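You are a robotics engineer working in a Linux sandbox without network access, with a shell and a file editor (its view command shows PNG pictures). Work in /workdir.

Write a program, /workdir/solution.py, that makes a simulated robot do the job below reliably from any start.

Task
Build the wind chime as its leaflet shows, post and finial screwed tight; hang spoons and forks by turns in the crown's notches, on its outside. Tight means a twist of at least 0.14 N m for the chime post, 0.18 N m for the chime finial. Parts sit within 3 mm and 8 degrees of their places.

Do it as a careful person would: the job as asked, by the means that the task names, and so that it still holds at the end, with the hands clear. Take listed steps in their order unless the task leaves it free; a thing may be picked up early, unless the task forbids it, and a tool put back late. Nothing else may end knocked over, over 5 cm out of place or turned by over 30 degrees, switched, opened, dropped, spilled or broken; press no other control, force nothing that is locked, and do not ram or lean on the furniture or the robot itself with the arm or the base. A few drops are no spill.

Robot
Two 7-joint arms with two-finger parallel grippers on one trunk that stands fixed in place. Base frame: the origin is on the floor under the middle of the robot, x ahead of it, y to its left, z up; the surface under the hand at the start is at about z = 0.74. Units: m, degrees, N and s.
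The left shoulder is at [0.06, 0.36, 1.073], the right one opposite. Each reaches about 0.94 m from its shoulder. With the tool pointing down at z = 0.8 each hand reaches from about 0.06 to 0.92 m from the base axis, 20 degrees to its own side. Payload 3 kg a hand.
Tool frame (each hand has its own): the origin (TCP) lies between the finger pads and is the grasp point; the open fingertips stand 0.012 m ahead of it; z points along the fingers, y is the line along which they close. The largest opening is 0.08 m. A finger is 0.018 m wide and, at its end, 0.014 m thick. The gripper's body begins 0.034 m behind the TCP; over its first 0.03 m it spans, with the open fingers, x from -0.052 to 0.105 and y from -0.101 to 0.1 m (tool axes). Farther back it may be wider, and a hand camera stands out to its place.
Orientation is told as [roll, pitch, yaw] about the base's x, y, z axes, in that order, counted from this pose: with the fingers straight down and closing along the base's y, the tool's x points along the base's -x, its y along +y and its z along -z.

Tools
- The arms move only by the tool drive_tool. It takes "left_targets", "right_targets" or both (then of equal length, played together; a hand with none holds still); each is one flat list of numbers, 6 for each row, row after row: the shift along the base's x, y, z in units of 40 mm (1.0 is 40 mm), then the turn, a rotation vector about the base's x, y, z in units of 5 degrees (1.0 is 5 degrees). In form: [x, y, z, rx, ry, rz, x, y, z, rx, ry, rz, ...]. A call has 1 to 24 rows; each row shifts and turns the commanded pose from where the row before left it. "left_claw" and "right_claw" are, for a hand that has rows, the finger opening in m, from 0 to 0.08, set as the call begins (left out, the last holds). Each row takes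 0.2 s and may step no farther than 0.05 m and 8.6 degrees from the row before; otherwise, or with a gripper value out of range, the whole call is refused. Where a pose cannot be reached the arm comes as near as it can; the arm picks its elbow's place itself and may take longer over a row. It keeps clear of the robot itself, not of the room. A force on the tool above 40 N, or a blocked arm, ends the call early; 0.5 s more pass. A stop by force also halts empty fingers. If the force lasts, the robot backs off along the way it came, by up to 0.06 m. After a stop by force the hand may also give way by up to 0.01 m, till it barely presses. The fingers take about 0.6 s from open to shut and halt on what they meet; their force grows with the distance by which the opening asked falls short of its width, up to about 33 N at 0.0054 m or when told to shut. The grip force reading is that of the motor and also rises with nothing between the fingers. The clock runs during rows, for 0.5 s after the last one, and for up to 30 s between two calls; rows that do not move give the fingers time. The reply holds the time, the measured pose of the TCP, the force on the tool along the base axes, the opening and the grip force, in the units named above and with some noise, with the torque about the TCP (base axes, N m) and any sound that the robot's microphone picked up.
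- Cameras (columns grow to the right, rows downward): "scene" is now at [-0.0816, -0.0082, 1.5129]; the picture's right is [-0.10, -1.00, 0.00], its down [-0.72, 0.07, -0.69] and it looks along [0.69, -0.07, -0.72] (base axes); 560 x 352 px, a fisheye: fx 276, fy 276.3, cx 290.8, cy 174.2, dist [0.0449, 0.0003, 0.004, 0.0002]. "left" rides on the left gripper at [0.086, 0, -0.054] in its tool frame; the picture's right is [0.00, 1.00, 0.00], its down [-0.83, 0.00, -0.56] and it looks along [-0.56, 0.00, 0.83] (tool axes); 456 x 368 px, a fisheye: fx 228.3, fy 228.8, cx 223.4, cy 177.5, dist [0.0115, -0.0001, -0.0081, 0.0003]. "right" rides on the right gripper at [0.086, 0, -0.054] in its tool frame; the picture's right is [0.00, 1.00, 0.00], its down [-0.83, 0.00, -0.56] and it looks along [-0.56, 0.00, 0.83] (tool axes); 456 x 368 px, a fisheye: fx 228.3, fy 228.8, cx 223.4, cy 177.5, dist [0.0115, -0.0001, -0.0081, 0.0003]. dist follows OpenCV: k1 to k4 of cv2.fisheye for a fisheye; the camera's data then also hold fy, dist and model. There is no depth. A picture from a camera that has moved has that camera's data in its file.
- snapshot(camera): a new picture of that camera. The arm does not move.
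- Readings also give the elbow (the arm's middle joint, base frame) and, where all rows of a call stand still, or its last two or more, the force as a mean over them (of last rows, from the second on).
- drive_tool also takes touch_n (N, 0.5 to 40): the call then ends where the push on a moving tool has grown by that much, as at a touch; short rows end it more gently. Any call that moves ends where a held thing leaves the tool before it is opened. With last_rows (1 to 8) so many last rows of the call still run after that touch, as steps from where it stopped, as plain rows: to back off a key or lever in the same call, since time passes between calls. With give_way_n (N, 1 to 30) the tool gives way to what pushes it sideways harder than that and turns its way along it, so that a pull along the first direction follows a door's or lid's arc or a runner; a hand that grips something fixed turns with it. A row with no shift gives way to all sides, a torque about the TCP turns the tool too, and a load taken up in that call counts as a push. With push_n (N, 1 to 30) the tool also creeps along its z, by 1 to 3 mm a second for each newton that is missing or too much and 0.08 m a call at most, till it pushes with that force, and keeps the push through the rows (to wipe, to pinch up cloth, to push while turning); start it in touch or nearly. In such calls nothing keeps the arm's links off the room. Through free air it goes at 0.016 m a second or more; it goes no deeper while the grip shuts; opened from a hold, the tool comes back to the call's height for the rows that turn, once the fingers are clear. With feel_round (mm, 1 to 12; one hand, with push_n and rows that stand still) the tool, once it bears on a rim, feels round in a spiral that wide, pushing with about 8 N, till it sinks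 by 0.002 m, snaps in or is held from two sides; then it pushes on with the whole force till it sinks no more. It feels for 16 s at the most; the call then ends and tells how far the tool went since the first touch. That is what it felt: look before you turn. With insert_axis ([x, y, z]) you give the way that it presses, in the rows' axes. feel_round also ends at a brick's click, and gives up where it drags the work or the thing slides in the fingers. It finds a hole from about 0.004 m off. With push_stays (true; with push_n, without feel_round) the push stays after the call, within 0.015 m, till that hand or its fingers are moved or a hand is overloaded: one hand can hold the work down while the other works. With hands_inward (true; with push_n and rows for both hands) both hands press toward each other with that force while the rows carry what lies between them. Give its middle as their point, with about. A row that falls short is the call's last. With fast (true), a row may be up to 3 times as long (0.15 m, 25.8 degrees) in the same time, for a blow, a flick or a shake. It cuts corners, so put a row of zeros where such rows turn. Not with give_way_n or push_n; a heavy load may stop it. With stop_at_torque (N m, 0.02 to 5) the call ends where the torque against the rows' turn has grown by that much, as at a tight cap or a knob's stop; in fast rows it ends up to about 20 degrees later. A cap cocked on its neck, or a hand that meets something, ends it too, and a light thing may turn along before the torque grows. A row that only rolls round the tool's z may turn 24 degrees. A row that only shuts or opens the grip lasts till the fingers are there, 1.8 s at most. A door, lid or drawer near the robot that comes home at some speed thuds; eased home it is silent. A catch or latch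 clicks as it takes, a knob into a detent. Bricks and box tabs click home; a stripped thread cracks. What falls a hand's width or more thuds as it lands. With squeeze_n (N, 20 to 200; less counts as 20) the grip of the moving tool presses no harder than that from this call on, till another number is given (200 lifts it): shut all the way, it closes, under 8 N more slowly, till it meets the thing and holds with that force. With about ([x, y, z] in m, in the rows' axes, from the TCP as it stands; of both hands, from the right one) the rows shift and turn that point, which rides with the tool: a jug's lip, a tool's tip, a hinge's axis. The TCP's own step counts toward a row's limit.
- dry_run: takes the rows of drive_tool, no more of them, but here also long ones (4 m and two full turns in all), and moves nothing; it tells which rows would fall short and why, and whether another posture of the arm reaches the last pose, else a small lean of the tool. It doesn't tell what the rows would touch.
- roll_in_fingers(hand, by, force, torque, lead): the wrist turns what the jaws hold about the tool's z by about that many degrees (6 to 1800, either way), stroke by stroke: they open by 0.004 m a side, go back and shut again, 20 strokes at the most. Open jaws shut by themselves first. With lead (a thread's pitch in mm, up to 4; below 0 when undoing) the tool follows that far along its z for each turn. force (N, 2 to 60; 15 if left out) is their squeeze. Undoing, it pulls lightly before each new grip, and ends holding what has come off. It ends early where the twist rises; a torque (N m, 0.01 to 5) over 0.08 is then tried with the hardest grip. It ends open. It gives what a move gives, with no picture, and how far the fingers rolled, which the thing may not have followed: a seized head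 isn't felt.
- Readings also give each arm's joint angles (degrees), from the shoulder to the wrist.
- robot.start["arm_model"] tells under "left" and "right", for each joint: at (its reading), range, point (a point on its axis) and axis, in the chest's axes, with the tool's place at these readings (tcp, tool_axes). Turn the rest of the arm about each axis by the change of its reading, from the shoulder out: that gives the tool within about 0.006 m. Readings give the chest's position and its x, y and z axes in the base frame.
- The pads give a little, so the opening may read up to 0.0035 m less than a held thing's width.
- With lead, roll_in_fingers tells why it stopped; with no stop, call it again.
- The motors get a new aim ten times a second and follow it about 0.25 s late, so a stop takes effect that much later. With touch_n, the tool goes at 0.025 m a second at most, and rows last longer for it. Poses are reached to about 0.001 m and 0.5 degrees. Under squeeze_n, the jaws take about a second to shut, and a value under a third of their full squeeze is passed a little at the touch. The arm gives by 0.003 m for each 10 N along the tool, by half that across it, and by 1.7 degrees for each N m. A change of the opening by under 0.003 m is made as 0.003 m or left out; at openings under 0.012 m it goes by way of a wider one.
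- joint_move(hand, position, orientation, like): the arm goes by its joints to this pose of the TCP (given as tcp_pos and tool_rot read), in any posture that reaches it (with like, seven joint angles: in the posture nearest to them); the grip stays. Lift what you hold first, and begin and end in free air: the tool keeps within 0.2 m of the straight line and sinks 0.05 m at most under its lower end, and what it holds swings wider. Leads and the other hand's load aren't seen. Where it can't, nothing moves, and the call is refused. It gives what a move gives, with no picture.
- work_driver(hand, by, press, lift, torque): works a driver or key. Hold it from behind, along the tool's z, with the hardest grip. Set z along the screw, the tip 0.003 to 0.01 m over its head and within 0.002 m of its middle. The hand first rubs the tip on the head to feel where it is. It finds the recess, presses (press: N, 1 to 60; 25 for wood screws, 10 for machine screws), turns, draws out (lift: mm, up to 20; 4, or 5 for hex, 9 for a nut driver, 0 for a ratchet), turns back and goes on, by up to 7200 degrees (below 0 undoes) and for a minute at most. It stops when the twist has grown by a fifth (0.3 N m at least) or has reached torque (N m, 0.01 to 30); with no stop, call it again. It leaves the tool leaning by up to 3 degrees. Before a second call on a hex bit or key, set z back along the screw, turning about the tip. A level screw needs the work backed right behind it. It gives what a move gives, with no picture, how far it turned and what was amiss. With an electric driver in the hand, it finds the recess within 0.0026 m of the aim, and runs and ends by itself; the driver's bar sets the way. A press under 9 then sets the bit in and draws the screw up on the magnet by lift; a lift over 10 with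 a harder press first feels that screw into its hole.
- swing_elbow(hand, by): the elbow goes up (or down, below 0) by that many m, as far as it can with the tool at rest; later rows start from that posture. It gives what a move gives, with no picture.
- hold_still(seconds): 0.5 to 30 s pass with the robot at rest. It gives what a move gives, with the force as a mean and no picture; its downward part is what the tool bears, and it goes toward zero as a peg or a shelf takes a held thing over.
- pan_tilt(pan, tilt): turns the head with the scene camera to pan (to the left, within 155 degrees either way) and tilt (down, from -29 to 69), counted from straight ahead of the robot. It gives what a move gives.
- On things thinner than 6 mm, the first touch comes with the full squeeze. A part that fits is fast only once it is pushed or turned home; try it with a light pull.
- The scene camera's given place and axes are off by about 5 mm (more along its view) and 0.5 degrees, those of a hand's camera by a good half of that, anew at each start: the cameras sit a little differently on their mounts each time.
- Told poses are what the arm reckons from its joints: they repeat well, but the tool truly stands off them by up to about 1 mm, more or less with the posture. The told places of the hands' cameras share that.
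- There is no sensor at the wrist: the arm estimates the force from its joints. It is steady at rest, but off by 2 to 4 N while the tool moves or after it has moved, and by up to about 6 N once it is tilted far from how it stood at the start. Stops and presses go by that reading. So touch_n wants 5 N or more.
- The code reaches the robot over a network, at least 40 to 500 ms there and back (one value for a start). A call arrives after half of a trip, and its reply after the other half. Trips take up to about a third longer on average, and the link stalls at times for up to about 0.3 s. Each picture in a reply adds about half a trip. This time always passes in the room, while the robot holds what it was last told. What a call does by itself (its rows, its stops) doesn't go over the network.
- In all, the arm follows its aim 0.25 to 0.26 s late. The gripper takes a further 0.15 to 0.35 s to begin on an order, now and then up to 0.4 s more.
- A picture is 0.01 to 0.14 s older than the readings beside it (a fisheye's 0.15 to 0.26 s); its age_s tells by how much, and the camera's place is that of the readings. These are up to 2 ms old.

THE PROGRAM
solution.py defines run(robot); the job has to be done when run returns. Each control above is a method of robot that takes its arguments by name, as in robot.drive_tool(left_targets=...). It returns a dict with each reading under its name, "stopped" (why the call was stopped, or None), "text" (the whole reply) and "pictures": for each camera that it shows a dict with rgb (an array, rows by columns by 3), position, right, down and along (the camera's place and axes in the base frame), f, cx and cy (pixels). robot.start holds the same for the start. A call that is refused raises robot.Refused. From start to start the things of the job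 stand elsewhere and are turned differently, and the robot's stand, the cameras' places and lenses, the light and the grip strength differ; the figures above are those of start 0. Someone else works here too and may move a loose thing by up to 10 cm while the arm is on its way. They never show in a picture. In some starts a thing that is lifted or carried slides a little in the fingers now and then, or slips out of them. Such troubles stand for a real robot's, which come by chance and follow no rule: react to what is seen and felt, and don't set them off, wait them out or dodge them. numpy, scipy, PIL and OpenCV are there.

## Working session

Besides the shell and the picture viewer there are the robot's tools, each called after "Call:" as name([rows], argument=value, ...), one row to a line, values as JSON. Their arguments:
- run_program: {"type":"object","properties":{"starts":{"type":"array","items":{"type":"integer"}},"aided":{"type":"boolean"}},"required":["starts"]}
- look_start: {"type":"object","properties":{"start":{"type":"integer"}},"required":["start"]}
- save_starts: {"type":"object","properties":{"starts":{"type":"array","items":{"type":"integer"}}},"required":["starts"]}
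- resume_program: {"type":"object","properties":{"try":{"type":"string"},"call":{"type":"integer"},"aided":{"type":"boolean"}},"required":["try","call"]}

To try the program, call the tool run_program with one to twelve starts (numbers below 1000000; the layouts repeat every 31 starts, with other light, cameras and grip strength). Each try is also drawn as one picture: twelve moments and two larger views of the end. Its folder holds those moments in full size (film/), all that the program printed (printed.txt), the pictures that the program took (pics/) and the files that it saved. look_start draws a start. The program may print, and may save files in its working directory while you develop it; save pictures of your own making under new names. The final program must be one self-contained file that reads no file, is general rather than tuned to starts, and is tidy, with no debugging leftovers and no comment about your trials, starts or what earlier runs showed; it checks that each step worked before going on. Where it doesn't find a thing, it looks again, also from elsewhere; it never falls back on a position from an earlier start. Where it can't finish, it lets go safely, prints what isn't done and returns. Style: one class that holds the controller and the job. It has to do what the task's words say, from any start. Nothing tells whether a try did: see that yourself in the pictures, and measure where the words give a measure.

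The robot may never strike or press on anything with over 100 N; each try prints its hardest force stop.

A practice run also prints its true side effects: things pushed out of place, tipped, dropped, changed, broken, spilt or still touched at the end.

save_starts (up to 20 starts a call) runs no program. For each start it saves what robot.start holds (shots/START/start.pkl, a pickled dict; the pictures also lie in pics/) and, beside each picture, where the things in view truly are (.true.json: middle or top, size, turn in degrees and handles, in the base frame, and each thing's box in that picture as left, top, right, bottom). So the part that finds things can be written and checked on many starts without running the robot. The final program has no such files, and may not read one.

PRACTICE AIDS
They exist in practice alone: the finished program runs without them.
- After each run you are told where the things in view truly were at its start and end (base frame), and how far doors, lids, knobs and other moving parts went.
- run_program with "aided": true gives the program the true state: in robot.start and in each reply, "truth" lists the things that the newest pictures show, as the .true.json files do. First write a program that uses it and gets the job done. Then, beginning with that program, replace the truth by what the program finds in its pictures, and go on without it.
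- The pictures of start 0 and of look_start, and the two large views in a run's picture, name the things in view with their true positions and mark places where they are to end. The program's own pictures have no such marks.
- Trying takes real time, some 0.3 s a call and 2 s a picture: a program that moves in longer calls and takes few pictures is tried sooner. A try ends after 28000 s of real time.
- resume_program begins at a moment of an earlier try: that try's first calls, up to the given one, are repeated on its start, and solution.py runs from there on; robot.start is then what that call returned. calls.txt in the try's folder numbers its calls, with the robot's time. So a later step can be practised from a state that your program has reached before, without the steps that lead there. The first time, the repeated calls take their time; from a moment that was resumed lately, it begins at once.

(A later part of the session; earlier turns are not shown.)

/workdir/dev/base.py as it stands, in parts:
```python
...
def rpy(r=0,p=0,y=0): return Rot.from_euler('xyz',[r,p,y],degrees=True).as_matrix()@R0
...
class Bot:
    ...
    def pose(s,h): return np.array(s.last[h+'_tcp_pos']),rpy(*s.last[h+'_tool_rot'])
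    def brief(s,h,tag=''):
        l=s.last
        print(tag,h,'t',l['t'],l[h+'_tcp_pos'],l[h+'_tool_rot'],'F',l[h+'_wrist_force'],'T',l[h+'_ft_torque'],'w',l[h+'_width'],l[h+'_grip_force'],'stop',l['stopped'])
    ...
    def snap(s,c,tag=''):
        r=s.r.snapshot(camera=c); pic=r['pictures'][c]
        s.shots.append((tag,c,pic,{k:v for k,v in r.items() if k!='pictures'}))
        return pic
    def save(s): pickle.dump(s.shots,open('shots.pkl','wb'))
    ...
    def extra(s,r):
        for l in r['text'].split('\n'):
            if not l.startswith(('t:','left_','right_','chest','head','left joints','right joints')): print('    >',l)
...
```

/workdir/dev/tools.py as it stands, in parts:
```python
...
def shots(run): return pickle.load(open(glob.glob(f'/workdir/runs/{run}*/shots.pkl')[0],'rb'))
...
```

```bash
cd /workdir
head -12 runs/013_start0/printed.txt | cut -c1-220
```

```text
held left t 295.4 [0.6396, -0.0998, 1.0175] [0.0, -15.3, 0.1] F [-1.1, -0.5, -3.0] T [0.16, -0.01, -0.01] w 0.0233 33.0 stop None
down left t 296.8 [0.6392, -0.0999, 1.0126] [0.1, -15.3, 0.1] F [-0.4, -0.3, -3.1] T [0.26, -0.06, 0.03] w 0.0233 32.9 stop stopped in row 4 (left hand): the force on the tool changed by as much as was asked; the command
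    > stopped in row 4 (left hand): the force on the tool changed by as much as was asked; the commanded pose now lies on the row's line, as far along as the tool got
feel left t 299.9 [0.6362, -0.1021, 1.0115] [0.0, -15.3, 0.1] F [-2.4, 2.3, 1.6] T [-0.03, -0.08, -0.13] w 0.0 25.7 stop stopped in row 4 (left hand): the held thing left the tool; the commanded pose is now the measured 
    > the left tool went since the first touch: [-0.0031, -0.0019, -0.001]
    > stopped in row 4 (left hand): the held thing left the tool; the commanded pose is now the measured one
release left t 301.8 [0.6362, -0.1019, 1.0113] [0.0, -15.3, 0.1] F [-2.1, 2.5, 1.8] T [-0.03, -0.09, -0.11] w 0.036 0.1 stop None
    = chime foot [0.638, -0.1, 0.757] 68.0 0 [0.74, 0.774]
    = copper crown [0.587, -0.077, 0.817] -124.0 23 [0.771, 0.862]
    = chime bead [0.637, -0.1, 0.909] -50.0 0 [0.899, 0.919]
    = chime bead [0.667, 0.327, 0.75] 177.0 0 [0.74, 0.76]
grip bead left t 311.4 [0.6674, 0.3276, 0.7545] [0.0, -0.1, -0.1] F [-2.9, 0.4, 0.8] T [0.1, -0.29, -0.07] w 0.0232 33.3 stop None
```

```bash
cd /workdir && ls && ls runs dev && cat dev/base.py dev/kin.py
```

```text
dev
pics
runs
shots
solution.py
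start0
tmp
dev:
base.py
e1.py
e2.py
e3.py
e4.py
e5.py
e6.py
e7.py
e8.py
e9.py
kin.py
tools.py

runs:
003_start1
004_start0
005_start0
006_start0
007_start0
008_start0
009_start0
010_start0
011_start0
012_start0
013_start0
import numpy as np, cv2, pickle
from scipy.spatial.transform import Rotation as Rot
R0=np.diag([-1.,1,-1])
def rpy(r=0,p=0,y=0): return Rot.from_euler('xyz',[r,p,y],degrees=True).as_matrix()@R0
def to_rpy(R): return Rot.from_matrix(R@R0).as_euler('xyz',degrees=True)
class Bot:
    def __init__(s,robot):
        s.r=robot; s.last=robot.start; s.n=0; s.shots=[]
        s.cmd={h:s.pose(h) for h in('left','right')}
    def pose(s,h): return np.array(s.last[h+'_tcp_pos']),rpy(*s.last[h+'_tool_rot'])
    def brief(s,h,tag=''):
        l=s.last
        print(tag,h,'t',l['t'],l[h+'_tcp_pos'],l[h+'_tool_rot'],'F',l[h+'_wrist_force'],'T',l[h+'_ft_torque'],'w',l[h+'_width'],l[h+'_grip_force'],'stop',l['stopped'])
    def move(s,h,p=None,R=None,claw=None,step=0.04,rstep=8.0,hold=0,**kw):
        p0,Ra=s.cmd[h]
        p=p0 if p is None else np.array(p,float); R=Ra if R is None else R
        rv=Rot.from_matrix(R@Ra.T).as_rotvec(degrees=True)
        n=max(1,int(np.ceil(max(np.linalg.norm(p-p0)/step,np.linalg.norm(rv)/rstep))))
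        rows=[list((p-p0)/n/0.04)+list(rv/n/5)]*n+[[0]*6]*hold
        while rows:
            a={h+'_targets':[float(v) for r in rows[:24] for v in r]}
            if claw is not None: a[h+'_claw']=claw
            s.last=s.r.drive_tool(**a,**kw); rows=rows[24:]
            if s.last['stopped']:
                s.cmd[h]=s.pose(h); return s.last
        s.cmd[h]=(p,R)
        return s.last
    def snap(s,c,tag=''):
        r=s.r.snapshot(camera=c); pic=r['pictures'][c]
        s.shots.append((tag,c,pic,{k:v for k,v in r.items() if k!='pictures'}))
        return pic
    def save(s): pickle.dump(s.shots,open('shots.pkl','wb'))
    def go(s,h,p=None,R=None,tag='',**k):
        r=s.move(h,p,R,**k)
        if tag or r['stopped']: s.brief(h,tag); s.extra(r)
        return r
    def extra(s,r):
        for l in r['text'].split('\n'):
            if not l.startswith(('t:','left_','right_','chest','head','left joints','right joints')): print('    >',l)
    def call(s,name,h,**k):
        r=s.last=getattr(s.r,name)(hand=h,**k); s.cmd[h]=s.pose(h); s.brief(h,name); s.extra(r); return r
    def tr(s,c,*names):
        r=s.r.snapshot(camera=c); s.shots.append(('tr',c,r['pictures'][c],{}))
        for t in r['truth']:
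            if any(n in t['name'] for n in names): print('    =',t['name'],t['centre'],t['yaw'],t['tilt'],t['foot_top_z'])
def skew(a): return np.array([[0,-a[2],a[1]],[a[2],0,-a[0]],[-a[1],a[0],0]])
class Arm:
    def __init__(s,m,chest):
        s.at=np.array(m['at']); s.lo,s.hi=np.array(m['range']).T
        s.point=np.array(m['point'])+chest; s.axis=np.array(m['axis']); s.axis/=np.linalg.norm(s.axis,axis=1)[:,None]
        s.tcp=np.array(m['tcp'])+chest; s.tool=Rot.from_matrix(np.array(m['tool_axes']).T).as_matrix()
        s.K=np.array([skew(a) for a in s.axis]); s.KK=s.K@s.K
    def fk(s,q):
        a=np.radians(q-s.at)[:,None,None]; Rs=np.eye(3)+np.sin(a)*s.K+(1-np.cos(a))*s.KK
        R=np.eye(3); t=np.zeros(3); P=np.empty((7,3)); A=np.empty((7,3))
        for i in range(7):
            P[i]=R@s.point[i]+t; A[i]=R@s.axis[i]; R=R@Rs[i]; t=P[i]-R@s.point[i]
        return R@s.tcp+t,R@s.tool,P,A
    def ik(s,p,R,q,margin=6):
        q=np.array(q,float)
        for _ in range(60):
            a,B,P,A=s.fk(q); e=np.r_[p-a,0.3*cv2.Rodrigues(R@B.T)[0][:,0]]
            if e@e<1e-7: return q
            J=np.vstack([np.cross(A,a-P).T,0.3*A.T])
            g=J.T@e; J[:,((q<=s.lo+margin)&(g<0))|((q>=s.hi-margin)&(g>0))]=0
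            d=np.degrees(J.T@np.linalg.solve(J@J.T+2e-4*np.eye(6),e))
            q=np.clip(q+d*min(1,15/np.abs(d).max()),s.lo+margin,s.hi-margin)
        return None
def aim(az,tilt,flip=False):
    R=rpy(0,-tilt,az)
    return R@np.diag([-1.,-1,1]) if flip else R
```

```bash
cd /workdir && cat dev/tools.py && cat dev/e9.py && cat dev/e8.py
```

```text
import numpy as np, cv2, pickle, glob, json
from scipy.spatial.transform import Rotation as Rot
from scipy.optimize import least_squares
R0=np.diag([-1.,1,-1])
def rpy(r=0,p=0,y=0): return Rot.from_euler('xyz',[r,p,y],degrees=True).as_matrix()@R0
def to_rpy(R): return Rot.from_matrix(R@R0).as_euler('xyz',degrees=True)
def rays(p,uv):
    uv=np.asarray(uv,float); x=(uv[...,0]-p['cx'])/p['f']; y=(uv[...,1]-p['cy'])/p['fy']
    r=np.hypot(x,y)+1e-12; t=r.copy(); k=p['dist']
    for _ in range(8): t=r/(1+k[0]*t**2+k[1]*t**4+k[2]*t**6+k[3]*t**8)
    s=np.sin(t)/r
    return (x*s)[...,None]*p['right']+(y*s)[...,None]*p['down']+np.cos(t)[...,None]*p['along']
def proj(p,P):
    d=np.asarray(P,float)-p['position']; x=d@p['right']; y=d@p['down']; z=d@p['along']
    r=np.hypot(x,y)+1e-12; t=np.arctan2(r,z); k=p['dist']
    s=t*(1+k[0]*t**2+k[1]*t**4+k[2]*t**6+k[3]*t**8)/r
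    return np.stack([p['cx']+p['f']*x*s,p['cy']+p['fy']*y*s],-1)
def tri(obs):
    A=np.zeros((3,3)); b=np.zeros(3)
    for p,uv in obs:
        v=rays(p,uv); v=v/np.linalg.norm(v); M=np.eye(3)-np.outer(v,v); A+=M; b+=M@p['position']
    return np.linalg.solve(A,b)
def onz(p,uv,z):
    v=rays(p,uv); return p['position']+v*((z-p['position'][2])/v[...,2])[...,None]
def warp(p,o,ex,ey,w,h,res):
    """picture on the plane through o (middle); ex right, ey down"""
    u=(np.arange(int(w/res))-int(w/res)/2+.5)*res; v=(np.arange(int(h/res))-int(h/res)/2+.5)*res
    P=np.asarray(o,float)+u[None,:,None]*np.asarray(ex,float)+v[:,None,None]*np.asarray(ey,float)
    uv=proj(p,P).astype(np.float32)
    return cv2.remap(np.ascontiguousarray(p['rgb'][...,::-1]),uv[...,0],uv[...,1],cv2.INTER_CUBIC)
def view(p,c,size,res,grid=0.01,vertical=False):
    """virtual view toward c, upright; with a mm grid on its rim"""
    c=np.asarray(c,float); a=c-p['position']; a/=np.linalg.norm(a)
    ex=np.cross(a,[0,0,1.]); ex/=np.linalg.norm(ex); ey=np.array([0,0,-1.]) if vertical else np.cross(a,ex)
    w,h=(size,size) if np.isscalar(size) else size
    im=warp(p,c,ex,ey,w,h,res); ticks(im,res,grid); return im
def ticks(im,res,grid):
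    H,W=im.shape[:2]
    for i in range(-40,41):
        x=int(round(W/2-.5+i*grid/res)); y=int(round(H/2-.5+i*grid/res)); L=14 if i==0 else 7
        if 0<=x<W: im[:L,x]=(255,255,0); im[-L:,x]=(255,255,0)
        if 0<=y<H: im[y,:L]=(255,255,0); im[y,-L:]=(255,255,0)
def top(p,c,size,res,grid=0.01):
    im=warp(p,c,[0,-1,0],[-1,0,0],size,size,res); ticks(im,res,grid); return im
def tile(ims,n):
    H=max(i.shape[0] for i in ims); W=max(i.shape[1] for i in ims)
    ims=[cv2.copyMakeBorder(i,0,H-i.shape[0]+2,0,W-i.shape[1]+2,cv2.BORDER_CONSTANT) for i in ims]
    while len(ims)%n: ims.append(np.zeros_like(ims[0]))
    return np.vstack([np.hstack(ims[i:i+n]) for i in range(0,len(ims),n)])
def shots(run): return pickle.load(open(glob.glob(f'/workdir/runs/{run}*/shots.pkl')[0],'rb'))
def start(s): return pickle.load(open(f'/workdir/shots/{s}/start.pkl','rb'))
def truth(s):
    T={}
    for c in ['scene','left','right']:
        for t in json.load(open(f'/workdir/shots/{s%31}/pics/000_{c}.true.json'))['things']: T[(t['name'],tuple(t['centre']))]=t
    return list(T.values())
AM=start(0)['arm_model']
def chain(h,q):
    m=AM[h]; R=np.eye(3); t=np.zeros(3); pts=[]
    for i in range(7):
        a=np.array(m['axis'][i]); a/=np.linalg.norm(a); c=np.array(m['point'][i])
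        pts.append(R@c+t+[0,0,1.073])
        Ri=Rot.from_rotvec(a*np.radians(q[i]-m['at'][i])).as_matrix()
        t=R@(c-Ri@c)+t; R=R@Ri
    return R@m['tcp']+t+[0,0,1.073],R@np.array(m['tool_axes']).T,pts
def ik(h,p,R,q0=None,w=0.002):
    m=AM[h]; lo,hi=np.array(m['range']).T; q0=np.array(m['at'] if q0 is None else q0,float)
    def f(q):
        a,B,_=chain(h,q); return np.r_[(a-p)*1000,Rot.from_matrix(B@R.T).as_rotvec(degrees=True),w*(q-q0)]
    r=least_squares(f,np.clip(q0,lo+1,hi-1),bounds=(lo,hi)); return r.x,np.linalg.norm(r.fun[:6])
def run(robot):
    b=Bot(robot); go=b.go; L='left'
    c=np.array([0.638,-0.1,0])
    b.last=robot.hold_still(seconds=5); b.brief(L,'held'); b.snap(L,'c')
    r=go(L,c+[0.001,0,0.982],step=0.004,touch_n=5,tag='down'); b.snap(L,'c')
    if r['stopped']:
        go(L,hold=3,push_n=5,feel_round=3,insert_axis=[0,0,-1],tag='feel'); b.cmd[L]=b.pose(L)
    b.snap(L,'c')
    go(L,claw=0.036,hold=3,tag='release'); go(L,c+[0,0,1.04]); b.tr(L,'crown','foot'); go(L,[0.64,0.1,1.04])
    def thread(name,p,w,R=rpy(),top=0.002):
        p=np.array(p); q=c
        go(L,[p[0],p[1],0.9],R,claw=w); b.tr(L,name); go(L,p+[0,0,0.04]); go(L,p,step=0.01,hold=2); b.snap(L,name+'0')
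        go(L,claw=0.0,hold=2,tag='grip '+name); b.snap(L,name+'1')
        z=0.995+p[2]-0.748+(0.008 if p[2]<0.757 else 0)
        go(L,[0.64,0.1,z+0.02]); go(L,q+[0,0,z+0.02]); go(L,q+[0,0,z+0.004],hold=2,step=0.02); b.snap(L,name+'2')
        r=go(L,q+[0,0,0.982],step=0.004,touch_n=5,tag='down')
        if r['stopped']:
            go(L,hold=3,push_n=5,feel_round=3,tag='feel'); b.cmd[L]=b.pose(L)
        b.snap(L,name+'3')
        go(L,claw=w,hold=3,tag='release'); go(L,q+[0,0,1.04]); b.tr(L,name,'foot'); go(L,[0.64,0.1,1.04])
    thread('bead',[0.667,0.327,0.754],0.04)
    thread('dome',[0.67,0.065,0.775],0.04)
    for p,R in[([0.56,-0.1,1.0],rpy(0,-45,0)),([0.54,-0.1,0.96],rpy(0,-55,0))]:
        go(L,p,R,hold=1); b.snap(L,'stack')
    go(L,[0.5,0.07,0.95],rpy()); go(L,[0.56,0.07,0.85],rpy())
    b.save()
def run(robot):
    b=Bot(robot); go=b.go; L='left'
    def jm(h,p,R,like): 
        b.call('joint_move',h,position=[float(v) for v in p],orientation=[float(v) for v in to_rpy(R)],like=like); print(b.last[h+'_joint angles']); b.cmd[h]=(np.array(p,float),R)
    c=np.array([0.639,-0.099,0])
    go(L,b.pose(L)[0]+[0,0,0.05],claw=0.05)
    go(L,[0.52,-0.1,1.03])
    R=aim(35,72,True); d=np.array([np.cos(np.radians(35)),np.sin(np.radians(35)),0])
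    g=c+[0,0,0.793]-0.004*R[:,2]
    jm(L,g-0.08*d+[0,0,0.1],R,[50,57,0,85,-95,64,-40])
    go(L,g-0.06*d+[0,0,0.02],hold=1); b.snap(L,'sock')
    go(L,g,step=0.005,touch_n=6,tag='in'); b.snap(L,'sock')
    go(L,claw=0.0,tag='grip'); b.tr(L,'post','foot')
    for az in(20,5,-5):
        R=aim(az,72,True); go(L,c+[0,0,0.793]-0.004*R[:,2],R,rstep=2,tag='turn'); b.tr(L,'post','foot')
    r=robot.hold_still(seconds=1); print(r['left_ft_torque'],r['left_wrist_force'])
    go(L,claw=0.05,tag='open')
    r=robot.hold_still(seconds=1); print(r['left_ft_torque'],r['left_wrist_force'])
    go(L,b.cmd[L][0]+[-0.07,0,0.03]); go(L,b.cmd[L][0]+[-0.03,0,0.1]); b.tr(L,'post','foot')
    jm(L,[0.55,0.1,1.0],rpy(),[25,30,10,85,-5,65,35])
    def thread(name,p,w,R=rpy(),top=0.002):
        p=np.array(p); q=c+[0,-0.0007,0]
        go(L,[p[0],p[1],0.9],R,claw=w); go(L,p+[0,0,0.04]); go(L,p,step=0.01,hold=2); b.snap(L,name+'0')
        go(L,claw=0.0,hold=2,tag='grip '+name); b.snap(L,name+'1')
        z=0.995+p[2]-0.748+(0.008 if p[2]<0.757 else 0)
        go(L,[0.64,0.1,z+0.02]); go(L,q+[0,0,z+0.02]); go(L,q+[0,0,z+0.004],hold=2,step=0.02); b.snap(L,name+'2')
        r=go(L,q+[0,0,0.982+(0.05 if name=='tube' else 0)],step=0.004,touch_n=5,tag='down')
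        if r['stopped']:
            go(L,hold=3,push_n=5,feel_round=3,tag='feel'); b.cmd[L]=b.pose(L)
        b.snap(L,name+'3')
        go(L,claw=w,hold=3,tag='release'); go(L,q+[0,0,1.04]); b.tr(L,name,'foot'); go(L,[0.64,0.1,1.04])
    thread('disc',[0.64,0.195,0.7655],0.04)
    thread('tube',[0.775,0.215,0.80],0.04,rpy(0,-10,0))
    thread('bead',[0.646,0.282,0.754],0.04)
    thread('crown',[0.8,0.09,0.7665],0.036,rpy(0,-15,0))
    thread('bead',[0.667,0.327,0.754],0.04)
    thread('dome',[0.67,0.065,0.776],0.04)
    for p,R in[([0.56,-0.1,1.0],rpy(0,-45,0)),([0.56,-0.1,0.95],rpy(0,-55,0))]:
        go(L,p,R,hold=1); b.snap(L,'stack')
    go(L,[0.53,0.07,0.9],rpy())
    for p,R in[([0.6,0.07,0.80],rpy(0,0,0)),([0.561,0.069,0.79],rpy(0,0,-80)),([0.561,0.03,0.80],rpy(0,0,-80)),([0.561,0.09,0.79],rpy(0,-20,-80))]:
        go(L,p,R,hold=1,claw=0.08); b.tr(L,'finial')
    b.save()
```

```bash
cd /workdir && ls runs/013_start0 runs/012_start0 runs/013_start0/film && cat runs/013_start0/printed.txt | cut -c1-220 | head -80; echo ------; cat runs/012_start0/printed.txt | cut -c1-220 | head -120
```

```text
runs/012_start0:
calls.txt
film
film.png
pics
printed.txt
shots.pkl
solution.py

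runs/013_start0:
calls.txt
film
film.png
pics
printed.txt
shots.pkl
solution.py

runs/013_start0/film:
00_71s.png
01_111s.png
02_191s.png
03_201s.png
04_213s.png
05_243s.png
06_257s.png
07_288s.png
08_304s.png
09_326s.png
10_363s.png
11_374s.png
held left t 295.4 [0.6396, -0.0998, 1.0175] [0.0, -15.3, 0.1] F [-1.1, -0.5, -3.0] T [0.16, -0.01, -0.01] w 0.0233 33.0 stop None
down left t 296.8 [0.6392, -0.0999, 1.0126] [0.1, -15.3, 0.1] F [-0.4, -0.3, -3.1] T [0.26, -0.06, 0.03] w 0.0233 32.9 stop stopped in row 4 (left hand): the force on the tool changed by as much as was asked; the command
    > stopped in row 4 (left hand): the force on the tool changed by as much as was asked; the commanded pose now lies on the row's line, as far along as the tool got
feel left t 299.9 [0.6362, -0.1021, 1.0115] [0.0, -15.3, 0.1] F [-2.4, 2.3, 1.6] T [-0.03, -0.08, -0.13] w 0.0 25.7 stop stopped in row 4 (left hand): the held thing left the tool; the commanded pose is now the measured 
    > the left tool went since the first touch: [-0.0031, -0.0019, -0.001]
    > stopped in row 4 (left hand): the held thing left the tool; the commanded pose is now the measured one
release left t 301.8 [0.6362, -0.1019, 1.0113] [0.0, -15.3, 0.1] F [-2.1, 2.5, 1.8] T [-0.03, -0.09, -0.11] w 0.036 0.1 stop None
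    = chime foot [0.638, -0.1, 0.757] 68.0 0 [0.74, 0.774]
    = copper crown [0.587, -0.077, 0.817] -124.0 23 [0.771, 0.862]
    = chime bead [0.637, -0.1, 0.909] -50.0 0 [0.899, 0.919]
    = chime bead [0.667, 0.327, 0.75] 177.0 0 [0.74, 0.76]
grip bead left t 311.4 [0.6674, 0.3276, 0.7545] [0.0, -0.1, -0.1] F [-2.9, 0.4, 0.8] T [0.1, -0.29, -0.07] w 0.0232 33.3 stop None
down left t 318.7 [0.6384, -0.0994, 0.9972] [0.1, -0.1, -0.1] F [-2.7, 1.0, 1.5] T [0.05, -0.2, 0.03] w 0.0232 32.9 stop stopped in row 6 (left hand): the force on the tool changed by as much as was asked; the commanded 
    > stopped in row 6 (left hand): the force on the tool changed by as much as was asked; the commanded pose now lies on the row's line, as far along as the tool got
feel left t 326.3 [0.6374, -0.0998, 0.9603] [-0.1, -0.3, -0.1] F [-0.8, 1.1, 1.4] T [0.04, -0.15, -0.04] w 0.0232 32.9 stop stopped in row 4 (left hand): it sank and bears again, or is held from two sides; the commanded 
    > the left tool went since the first touch: [-0.0011, -0.0002, -0.037]
    > stopped in row 4 (left hand): it sank and bears again, or is held from two sides; the commanded pose is now the measured one
release left t 328.2 [0.6374, -0.0999, 0.9603] [-0.1, -0.3, -0.1] F [-0.9, 1.1, 1.1] T [0.05, -0.14, -0.03] w 0.0401 0.0 stop None
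    = chime foot [0.638, -0.1, 0.757] 68.0 0 [0.74, 0.774]
    = chime bead [0.637, -0.1, 0.909] -50.0 0 [0.899, 0.919]
    = chime bead [0.638, -0.1, 0.929] 179.0 0 [0.919, 0.939]
    = chime dome [0.663, 0.064, 0.761] -90.0 0 [0.748, 0.774]
grip dome left t 337.3 [0.6699, 0.0646, 0.7755] [0.0, 0.0, -0.1] F [-0.2, 2.2, 0.9] T [-0.06, 0.08, 0.06] w 0.0194 32.8 stop None
down left t 343.6 [0.6377, -0.1012, 1.0218] [0.0, -0.1, -0.1] F [-2.0, 2.1, 1.9] T [-0.02, -0.21, -0.05] w 0.0194 32.6 stop stopped in row 3 (left hand): the force on the tool changed by as much as was asked; the command
    > stopped in row 3 (left hand): the force on the tool changed by as much as was asked; the commanded pose now lies on the row's line, as far along as the tool got
feel left t 360.8 [0.6371, -0.0966, 1.0215] [-0.2, 0.2, -1.9] F [-3.7, -0.7, 4.2] T [0.07, -0.12, -0.02] w 0.0194 33.0 stop None
    > the left tool went since the first touch: [-0.0006, 0.0046, -0.0004]
release left t 362.9 [0.6369, -0.0968, 1.0215] [-0.2, 0.2, -1.9] F [-1.8, 0.9, 0.2] T [0.13, -0.12, -0.04] w 0.0404 0.1 stop None
    > heard: thud
    = chime foot [0.638, -0.1, 0.757] 68.0 0 [0.74, 0.774]
    = chime dome [0.581, -0.121, 0.819] -66.0 112 [0.776, 0.863]
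------
joint_move left t 186.4 [0.5709, -0.1471, 0.8946] [0.6, 72.2, -144.7] F [-1.8, -1.6, 0.5] T [0.12, -0.08, -0.14] w 0.0497 0.0 stop None
[57.9, 51.9, 2.5, 79.2, -75.3, 82.6, -48.9]
in left t 191.0 [0.6366, -0.1018, 0.7948] [0.1, 72.1, -144.9] F [-1.8, 0.8, 1.7] T [-0.12, -0.02, -0.35] w 0.0497 0.0 stop None
grip left t 192.4 [0.6366, -0.1018, 0.7946] [0.1, 72.0, -145.0] F [-1.0, -0.1, 1.9] T [-0.13, 0.08, -0.34] w 0.0245 33.7 stop None
    = chime foot [0.639, -0.101, 0.757] 74.0 0 [0.74, 0.774]
    = chime post [0.639, -0.1, 0.878] -73.0 0 [0.762, 0.995]
turn left t 194.7 [0.636, -0.1012, 0.7947] [-0.1, 71.7, -159.8] F [-0.6, -2.4, 0.4] T [0.1, -0.1, -0.13] w 0.0244 33.0 stop None
    = chime foot [0.639, -0.1, 0.757] 74.0 0 [0.74, 0.774]
    = chime post [0.639, -0.1, 0.878] -84.0 0 [0.762, 0.995]
turn left t 196.9 [0.6354, -0.1002, 0.7946] [0.8, 72.1, -173.5] F [-0.9, -2.2, 0.2] T [0.19, -0.19, 0.11] w 0.0245 33.4 stop None
    = chime foot [0.639, -0.1, 0.757] 74.0 0 [0.74, 0.774]
    = chime post [0.639, -0.1, 0.878] -93.0 0 [0.762, 0.995]
turn left t 198.6 [0.6352, -0.0997, 0.7946] [0.4, 72.0, 176.0] F [0.8, 0.3, 0.5] T [0.19, -0.07, -0.05] w 0.0244 32.9 stop None
    = chime foot [0.638, -0.1, 0.757] 68.0 0 [0.74, 0.774]
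    = chime post [0.638, -0.1, 0.878] -98.0 0 [0.762, 0.995]
[0.19, -0.06, -0.06] [0.7, 0.1, 0.5]
open left t 201.4 [0.6352, -0.0994, 0.7944] [0.4, 72.0, 175.5] F [0.5, 1.4, 0.4] T [0.21, -0.07, -0.27] w 0.0504 0.1 stop None
[0.2, -0.08, -0.26] [0.4, 1.5, 0.5]
    = chime foot [0.638, -0.1, 0.757] 68.0 0 [0.74, 0.774]
    = chime post [0.638, -0.1, 0.878] -98.0 0 [0.762, 0.995]
joint_move left t 208.6 [0.5497, 0.0996, 1.0002] [0.1, 0.1, 0.1] F [-2.4, 1.7, 0.2] T [0.02, -0.23, -0.06] w 0.0504 0.1 stop None
[33.5, 5.8, -5.6, 122.3, 0.7, 52.1, 27.6]
grip disc left t 214.9 [0.6402, 0.1955, 0.7655] [0.0, -0.1, 0.0] F [-0.9, 1.8, 0.9] T [0.02, 0.06, -0.03] w 0.0236 33.1 stop None
down left t 221.8 [0.6391, -0.1001, 1.0004] [0.1, -0.1, 0.0] F [-1.1, -1.0, -1.4] T [0.2, -0.03, 0.02] w 0.0236 32.7 stop stopped in row 6 (left hand): the force on the tool changed by as much as was asked; the commanded
    > stopped in row 6 (left hand): the force on the tool changed by as much as was asked; the commanded pose now lies on the row's line, as far along as the tool got
feel left t 229.6 [0.6381, -0.0998, 0.9602] [0.0, -0.3, 0.0] F [-2.2, 0.4, 0.6] T [0.09, -0.19, -0.02] w 0.0236 32.7 stop stopped in row 4 (left hand): it sank and bears again, or is held from two sides; the commanded po
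    > the left tool went since the first touch: [-0.0011, 0.0002, -0.04]
    > stopped in row 4 (left hand): it sank and bears again, or is held from two sides; the commanded pose is now the measured one
release left t 231.5 [0.638, -0.0997, 0.9602] [0.0, -0.3, 0.0] F [-1.3, 0.4, 0.6] T [0.08, -0.15, -0.03] w 0.0397 0.0 stop None
    > heard: thud
    = chime foot [0.638, -0.1, 0.757] 68.0 0 [0.74, 0.774]
    = clapper disc [0.638, -0.1, 0.82] -90.0 0 [0.812, 0.828]
grip tube left t 240.4 [0.775, 0.2141, 0.8003] [0.0, -9.9, 0.0] F [-1.4, 0.9, -0.1] T [0.21, -0.09, -0.11] w 0.0159 33.1 stop None
down left t 247.3 [0.6388, -0.1005, 1.0351] [0.1, -10.0, 0.1] F [-0.8, 0.4, 5.4] T [0.27, 0.01, -0.06] w 0.0159 33.1 stop None
release left t 249.6 [0.6388, -0.1004, 1.0352] [0.1, -9.9, 0.1] F [-0.4, -0.1, 2.0] T [0.24, 0.01, -0.06] w 0.04 0.1 stop None
    = chime foot [0.638, -0.1, 0.757] 68.0 0 [0.74, 0.774]
    = copper tube [0.638, -0.101, 0.863] -115.0 0 [0.828, 0.898]
grip bead left t 258.7 [0.6471, 0.2804, 0.7596] [-0.6, -0.3, -0.3] F [-0.7, 1.6, 12.1] T [-0.27, 0.12, 0.02] w 0.0229 33.4 stop None
down left t 265.5 [0.6388, -0.0998, 1.0021] [0.0, 0.0, 0.0] F [-0.8, 0.5, 0.8] T [0.17, -0.03, -0.01] w 0.0229 32.4 stop stopped in row 5 (left hand): the force on the tool changed by as much as was asked; the commanded 
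    > stopped in row 5 (left hand): the force on the tool changed by as much as was asked; the commanded pose now lies on the row's line, as far along as the tool got
feel left t 272.1 [0.639, -0.0997, 0.9603] [0.0, 0.0, 0.0] F [-1.4, 0.8, 1.5] T [0.07, -0.07, 0.11] w 0.0229 32.2 stop stopped in row 4 (left hand): it sank and bears again, or is held from two sides; the commanded pose 
    > the left tool went since the first touch: [0.0004, 0.0001, -0.042]
    > stopped in row 4 (left hand): it sank and bears again, or is held from two sides; the commanded pose is now the measured one
release left t 273.8 [0.639, -0.0998, 0.9603] [0.0, 0.0, 0.0] F [-1.4, 0.7, 1.0] T [0.08, -0.07, 0.11] w 0.0399 0.1 stop None
    = chime foot [0.638, -0.1, 0.757] 68.0 0 [0.74, 0.774]
    = chime bead [0.638, -0.1, 0.908] -11.0 0 [0.898, 0.918]
    = chime bead [0.667, 0.327, 0.75] 177.0 0 [0.74, 0.76]
grip crown left t 283.2 [0.8003, 0.0898, 0.7663] [0.0, -15.3, 0.1] F [0.1, 1.3, 1.7] T [0.1, -0.07, 0.05] w 0.0233 32.7 stop None
down left t 291.2 [0.6394, -0.0998, 1.0129] [0.1, -15.3, 0.1] F [-0.6, 0.2, -2.6] T [0.1, -0.04, -0.13] w 0.0234 32.9 stop stopped in row 4 (left hand): the force on the tool changed by as much as was asked; the commande
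    > stopped in row 4 (left hand): the force on the tool changed by as much as was asked; the commanded pose now lies on the row's line, as far along as the tool got
feel left t 293.2 [0.6397, -0.0984, 1.0134] [0.0, -15.3, 0.1] F [-1.3, -0.4, 2.7] T [0.29, -0.04, -0.07] w 0.0 25.2 stop stopped in row 4 (left hand): the held thing left the tool; the commanded pose is now the measured 
    > the left tool went since the first touch: [0.0, 0.0016, 0.0006]
    > stopped in row 4 (left hand): the held thing left the tool; the commanded pose is now the measured one
release left t 295.0 [0.6397, -0.0983, 1.0123] [0.0, -15.3, 0.1] F [0.0, -0.1, 1.2] T [0.19, -0.01, 0.01] w 0.036 0.0 stop None
    > heard: thud
    = chime foot [0.638, -0.1, 0.757] 68.0 0 [0.74, 0.774]
    = copper crown [0.583, -0.11, 0.815] -78.0 25 [0.775, 0.856]
grip bead left t 304.2 [0.6675, 0.3267, 0.7535] [0.2, -0.1, -0.2] F [-2.0, 0.7, 0.2] T [0.14, -0.13, -0.05] w 0.0232 32.9 stop None
down left t 310.8 [0.6399, -0.0998, 1.008] [0.0, -0.1, -0.1] F [-0.7, 0.3, -0.7] T [0.12, -0.1, 0.04] w 0.0232 33.3 stop stopped in row 4 (left hand): the force on the tool changed by as much as was asked; the commanded 
    > stopped in row 4 (left hand): the force on the tool changed by as much as was asked; the commanded pose now lies on the row's line, as far along as the tool got
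feel left t 315.2 [0.6379, -0.1009, 0.996] [-0.1, -0.3, -0.1] F [-2.4, 1.1, 2.1] T [0.11, -0.26, 0.0] w 0.0232 32.9 stop stopped in row 4 (left hand): it sank and bears again, or is held from two sides; the commanded pos
    > the left tool went since the first touch: [-0.0021, -0.0009, -0.0119]
    > stopped in row 4 (left hand): it sank and bears again, or is held from two sides; the commanded pose is now the measured one
release left t 317.1 [0.6379, -0.1009, 0.9961] [-0.1, -0.3, -0.1] F [-2.3, 1.0, 1.4] T [0.1, -0.26, 0.0] w 0.0401 0.2 stop None
    = chime foot [0.638, -0.1, 0.757] 68.0 0 [0.74, 0.774]
    = chime bead [0.637, -0.1, 0.909] -24.0 0 [0.899, 0.919]
    = chime bead [0.638, -0.101, 0.993] 177.0 0 [0.983, 1.003]
grip dome left t 326.0 [0.6702, 0.0646, 0.7759] [0.0, -0.1, 0.0] F [-2.9, 2.2, 1.8] T [0.03, -0.16, -0.06] w 0.0194 32.9 stop None
down left t 332.2 [0.6387, -0.1002, 1.0219] [0.0, -0.1, 0.0] F [-2.3, 0.8, 1.6] T [0.16, -0.18, 0.07] w 0.0194 32.9 stop stopped in row 4 (left hand): the force on the tool changed by as much as was asked; the commanded 
    > stopped in row 4 (left hand): the force on the tool changed by as much as was asked; the commanded pose now lies on the row's line, as far along as the tool got
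feel left t 342.7 [0.6445, -0.1005, 0.9664] [0.0, 0.0, 0.0] F [-0.3, 0.8, 2.1] T [0.14, 0.02, 0.01] w 0.0194 33.1 stop stopped in row 4 (left hand): it sank and bears again, or is held from two sides; the commanded pose 
    > the left tool went since the first touch: [0.0058, -0.0003, -0.0556]
    > stopped in row 4 (left hand): it sank and bears again, or is held from two sides; the commanded pose is now the measured one
release left t 344.4 [0.6444, -0.1004, 0.9654] [0.0, 0.0, 0.0] F [-0.2, 1.1, 1.0] T [0.14, -0.03, -0.03] w 0.0404 0.2 stop None
    = chime foot [0.638, -0.1, 0.757] 68.0 0 [0.74, 0.774]
    = chime dome [0.638, -0.1, 0.952] -90.0 0 [0.939, 0.965]
```

View /workdir/start0/pics/000_scene.png

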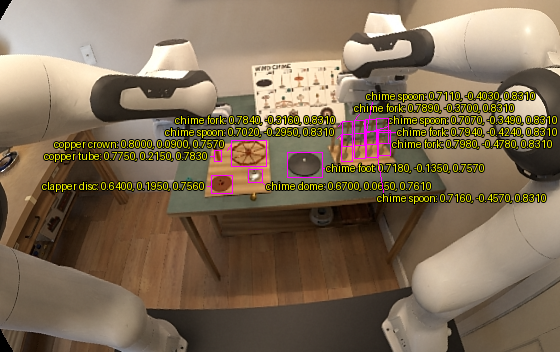

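```bash
cd /workdir
cat > dev/e10.py <<'E'
def both(b,goals,claw=None,hold=1):
    n=1; D={}
    for h,(p,R) in goals.items():
        p0,Ra=b.cmd[h]; d=np.array(p)-p0; rv=Rot.from_matrix(R@Ra.T).as_rotvec(degrees=True); D[h]=(d,rv)
        n=max(n,int(np.ceil(max(np.linalg.norm(d)/0.045,np.linalg.norm(rv)/8.4))))
    a={}
    for h,(d,rv) in D.items():
        a[h+'_targets']=[float(v) for v in (list(d/n/0.04)+list(rv/n/5))*n+[0]*6*hold]
        if claw is not None: a[h+'_claw']=claw
    b.last=b.r.drive_tool(**a)
    for h in goals:
        b.cmd[h]=(np.array(goals[h][0]),goals[h][1])
        if b.last['stopped'] or np.linalg.norm(b.pose(h)[0]-goals[h][0])>0.004: b.brief(h,'off'); b.extra(b.last); b.cmd[h]=b.pose(h)
def run(robot):
    b=Bot(robot)
    Ls=[([0.50,0.33,1.0],(0,0,0)),([0.50,0.10,0.98],(0,0,0)),([0.66,0.05,1.03],(0,0,60)),([0.62,0.2,1.03],(0,25,0)),([0.68,0.35,1.03],(0,0,-70)),([0.56,0.2,0.92],(0,-20,0))]
    Rs=[([0.48,-0.2,1.0],(0,0,0)),([0.48,-0.42,1.0],(0,0,0)),([0.66,-0.48,1.03],(0,0,60)),([0.66,-0.36,1.03],(0,25,0)),([0.68,-0.15,1.03],(0,0,-70)),([0.5,-0.3,0.98],(0,-20,0))]
    for i,(l,r) in enumerate(zip(Ls,Rs)):
        both(b,{'left':(l[0],rpy(*l[1])),'right':(r[0],rpy(*r[1]))},claw=0.0 if i==5 else None,hold=2 if i==5 else 1)
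        for h in('left','right'):
            b.snap(h,'s%d'%i); b.shots[-1][3]['read']={k:v for k,v in b.last.items() if k not in('pictures','truth')}
    print(b.last['t'],b.last['left_grip_force'],b.last['right_grip_force'])
    b.save()
E
cat dev/base.py dev/kin.py dev/e10.py > solution.py
```

```text
(no output)
```

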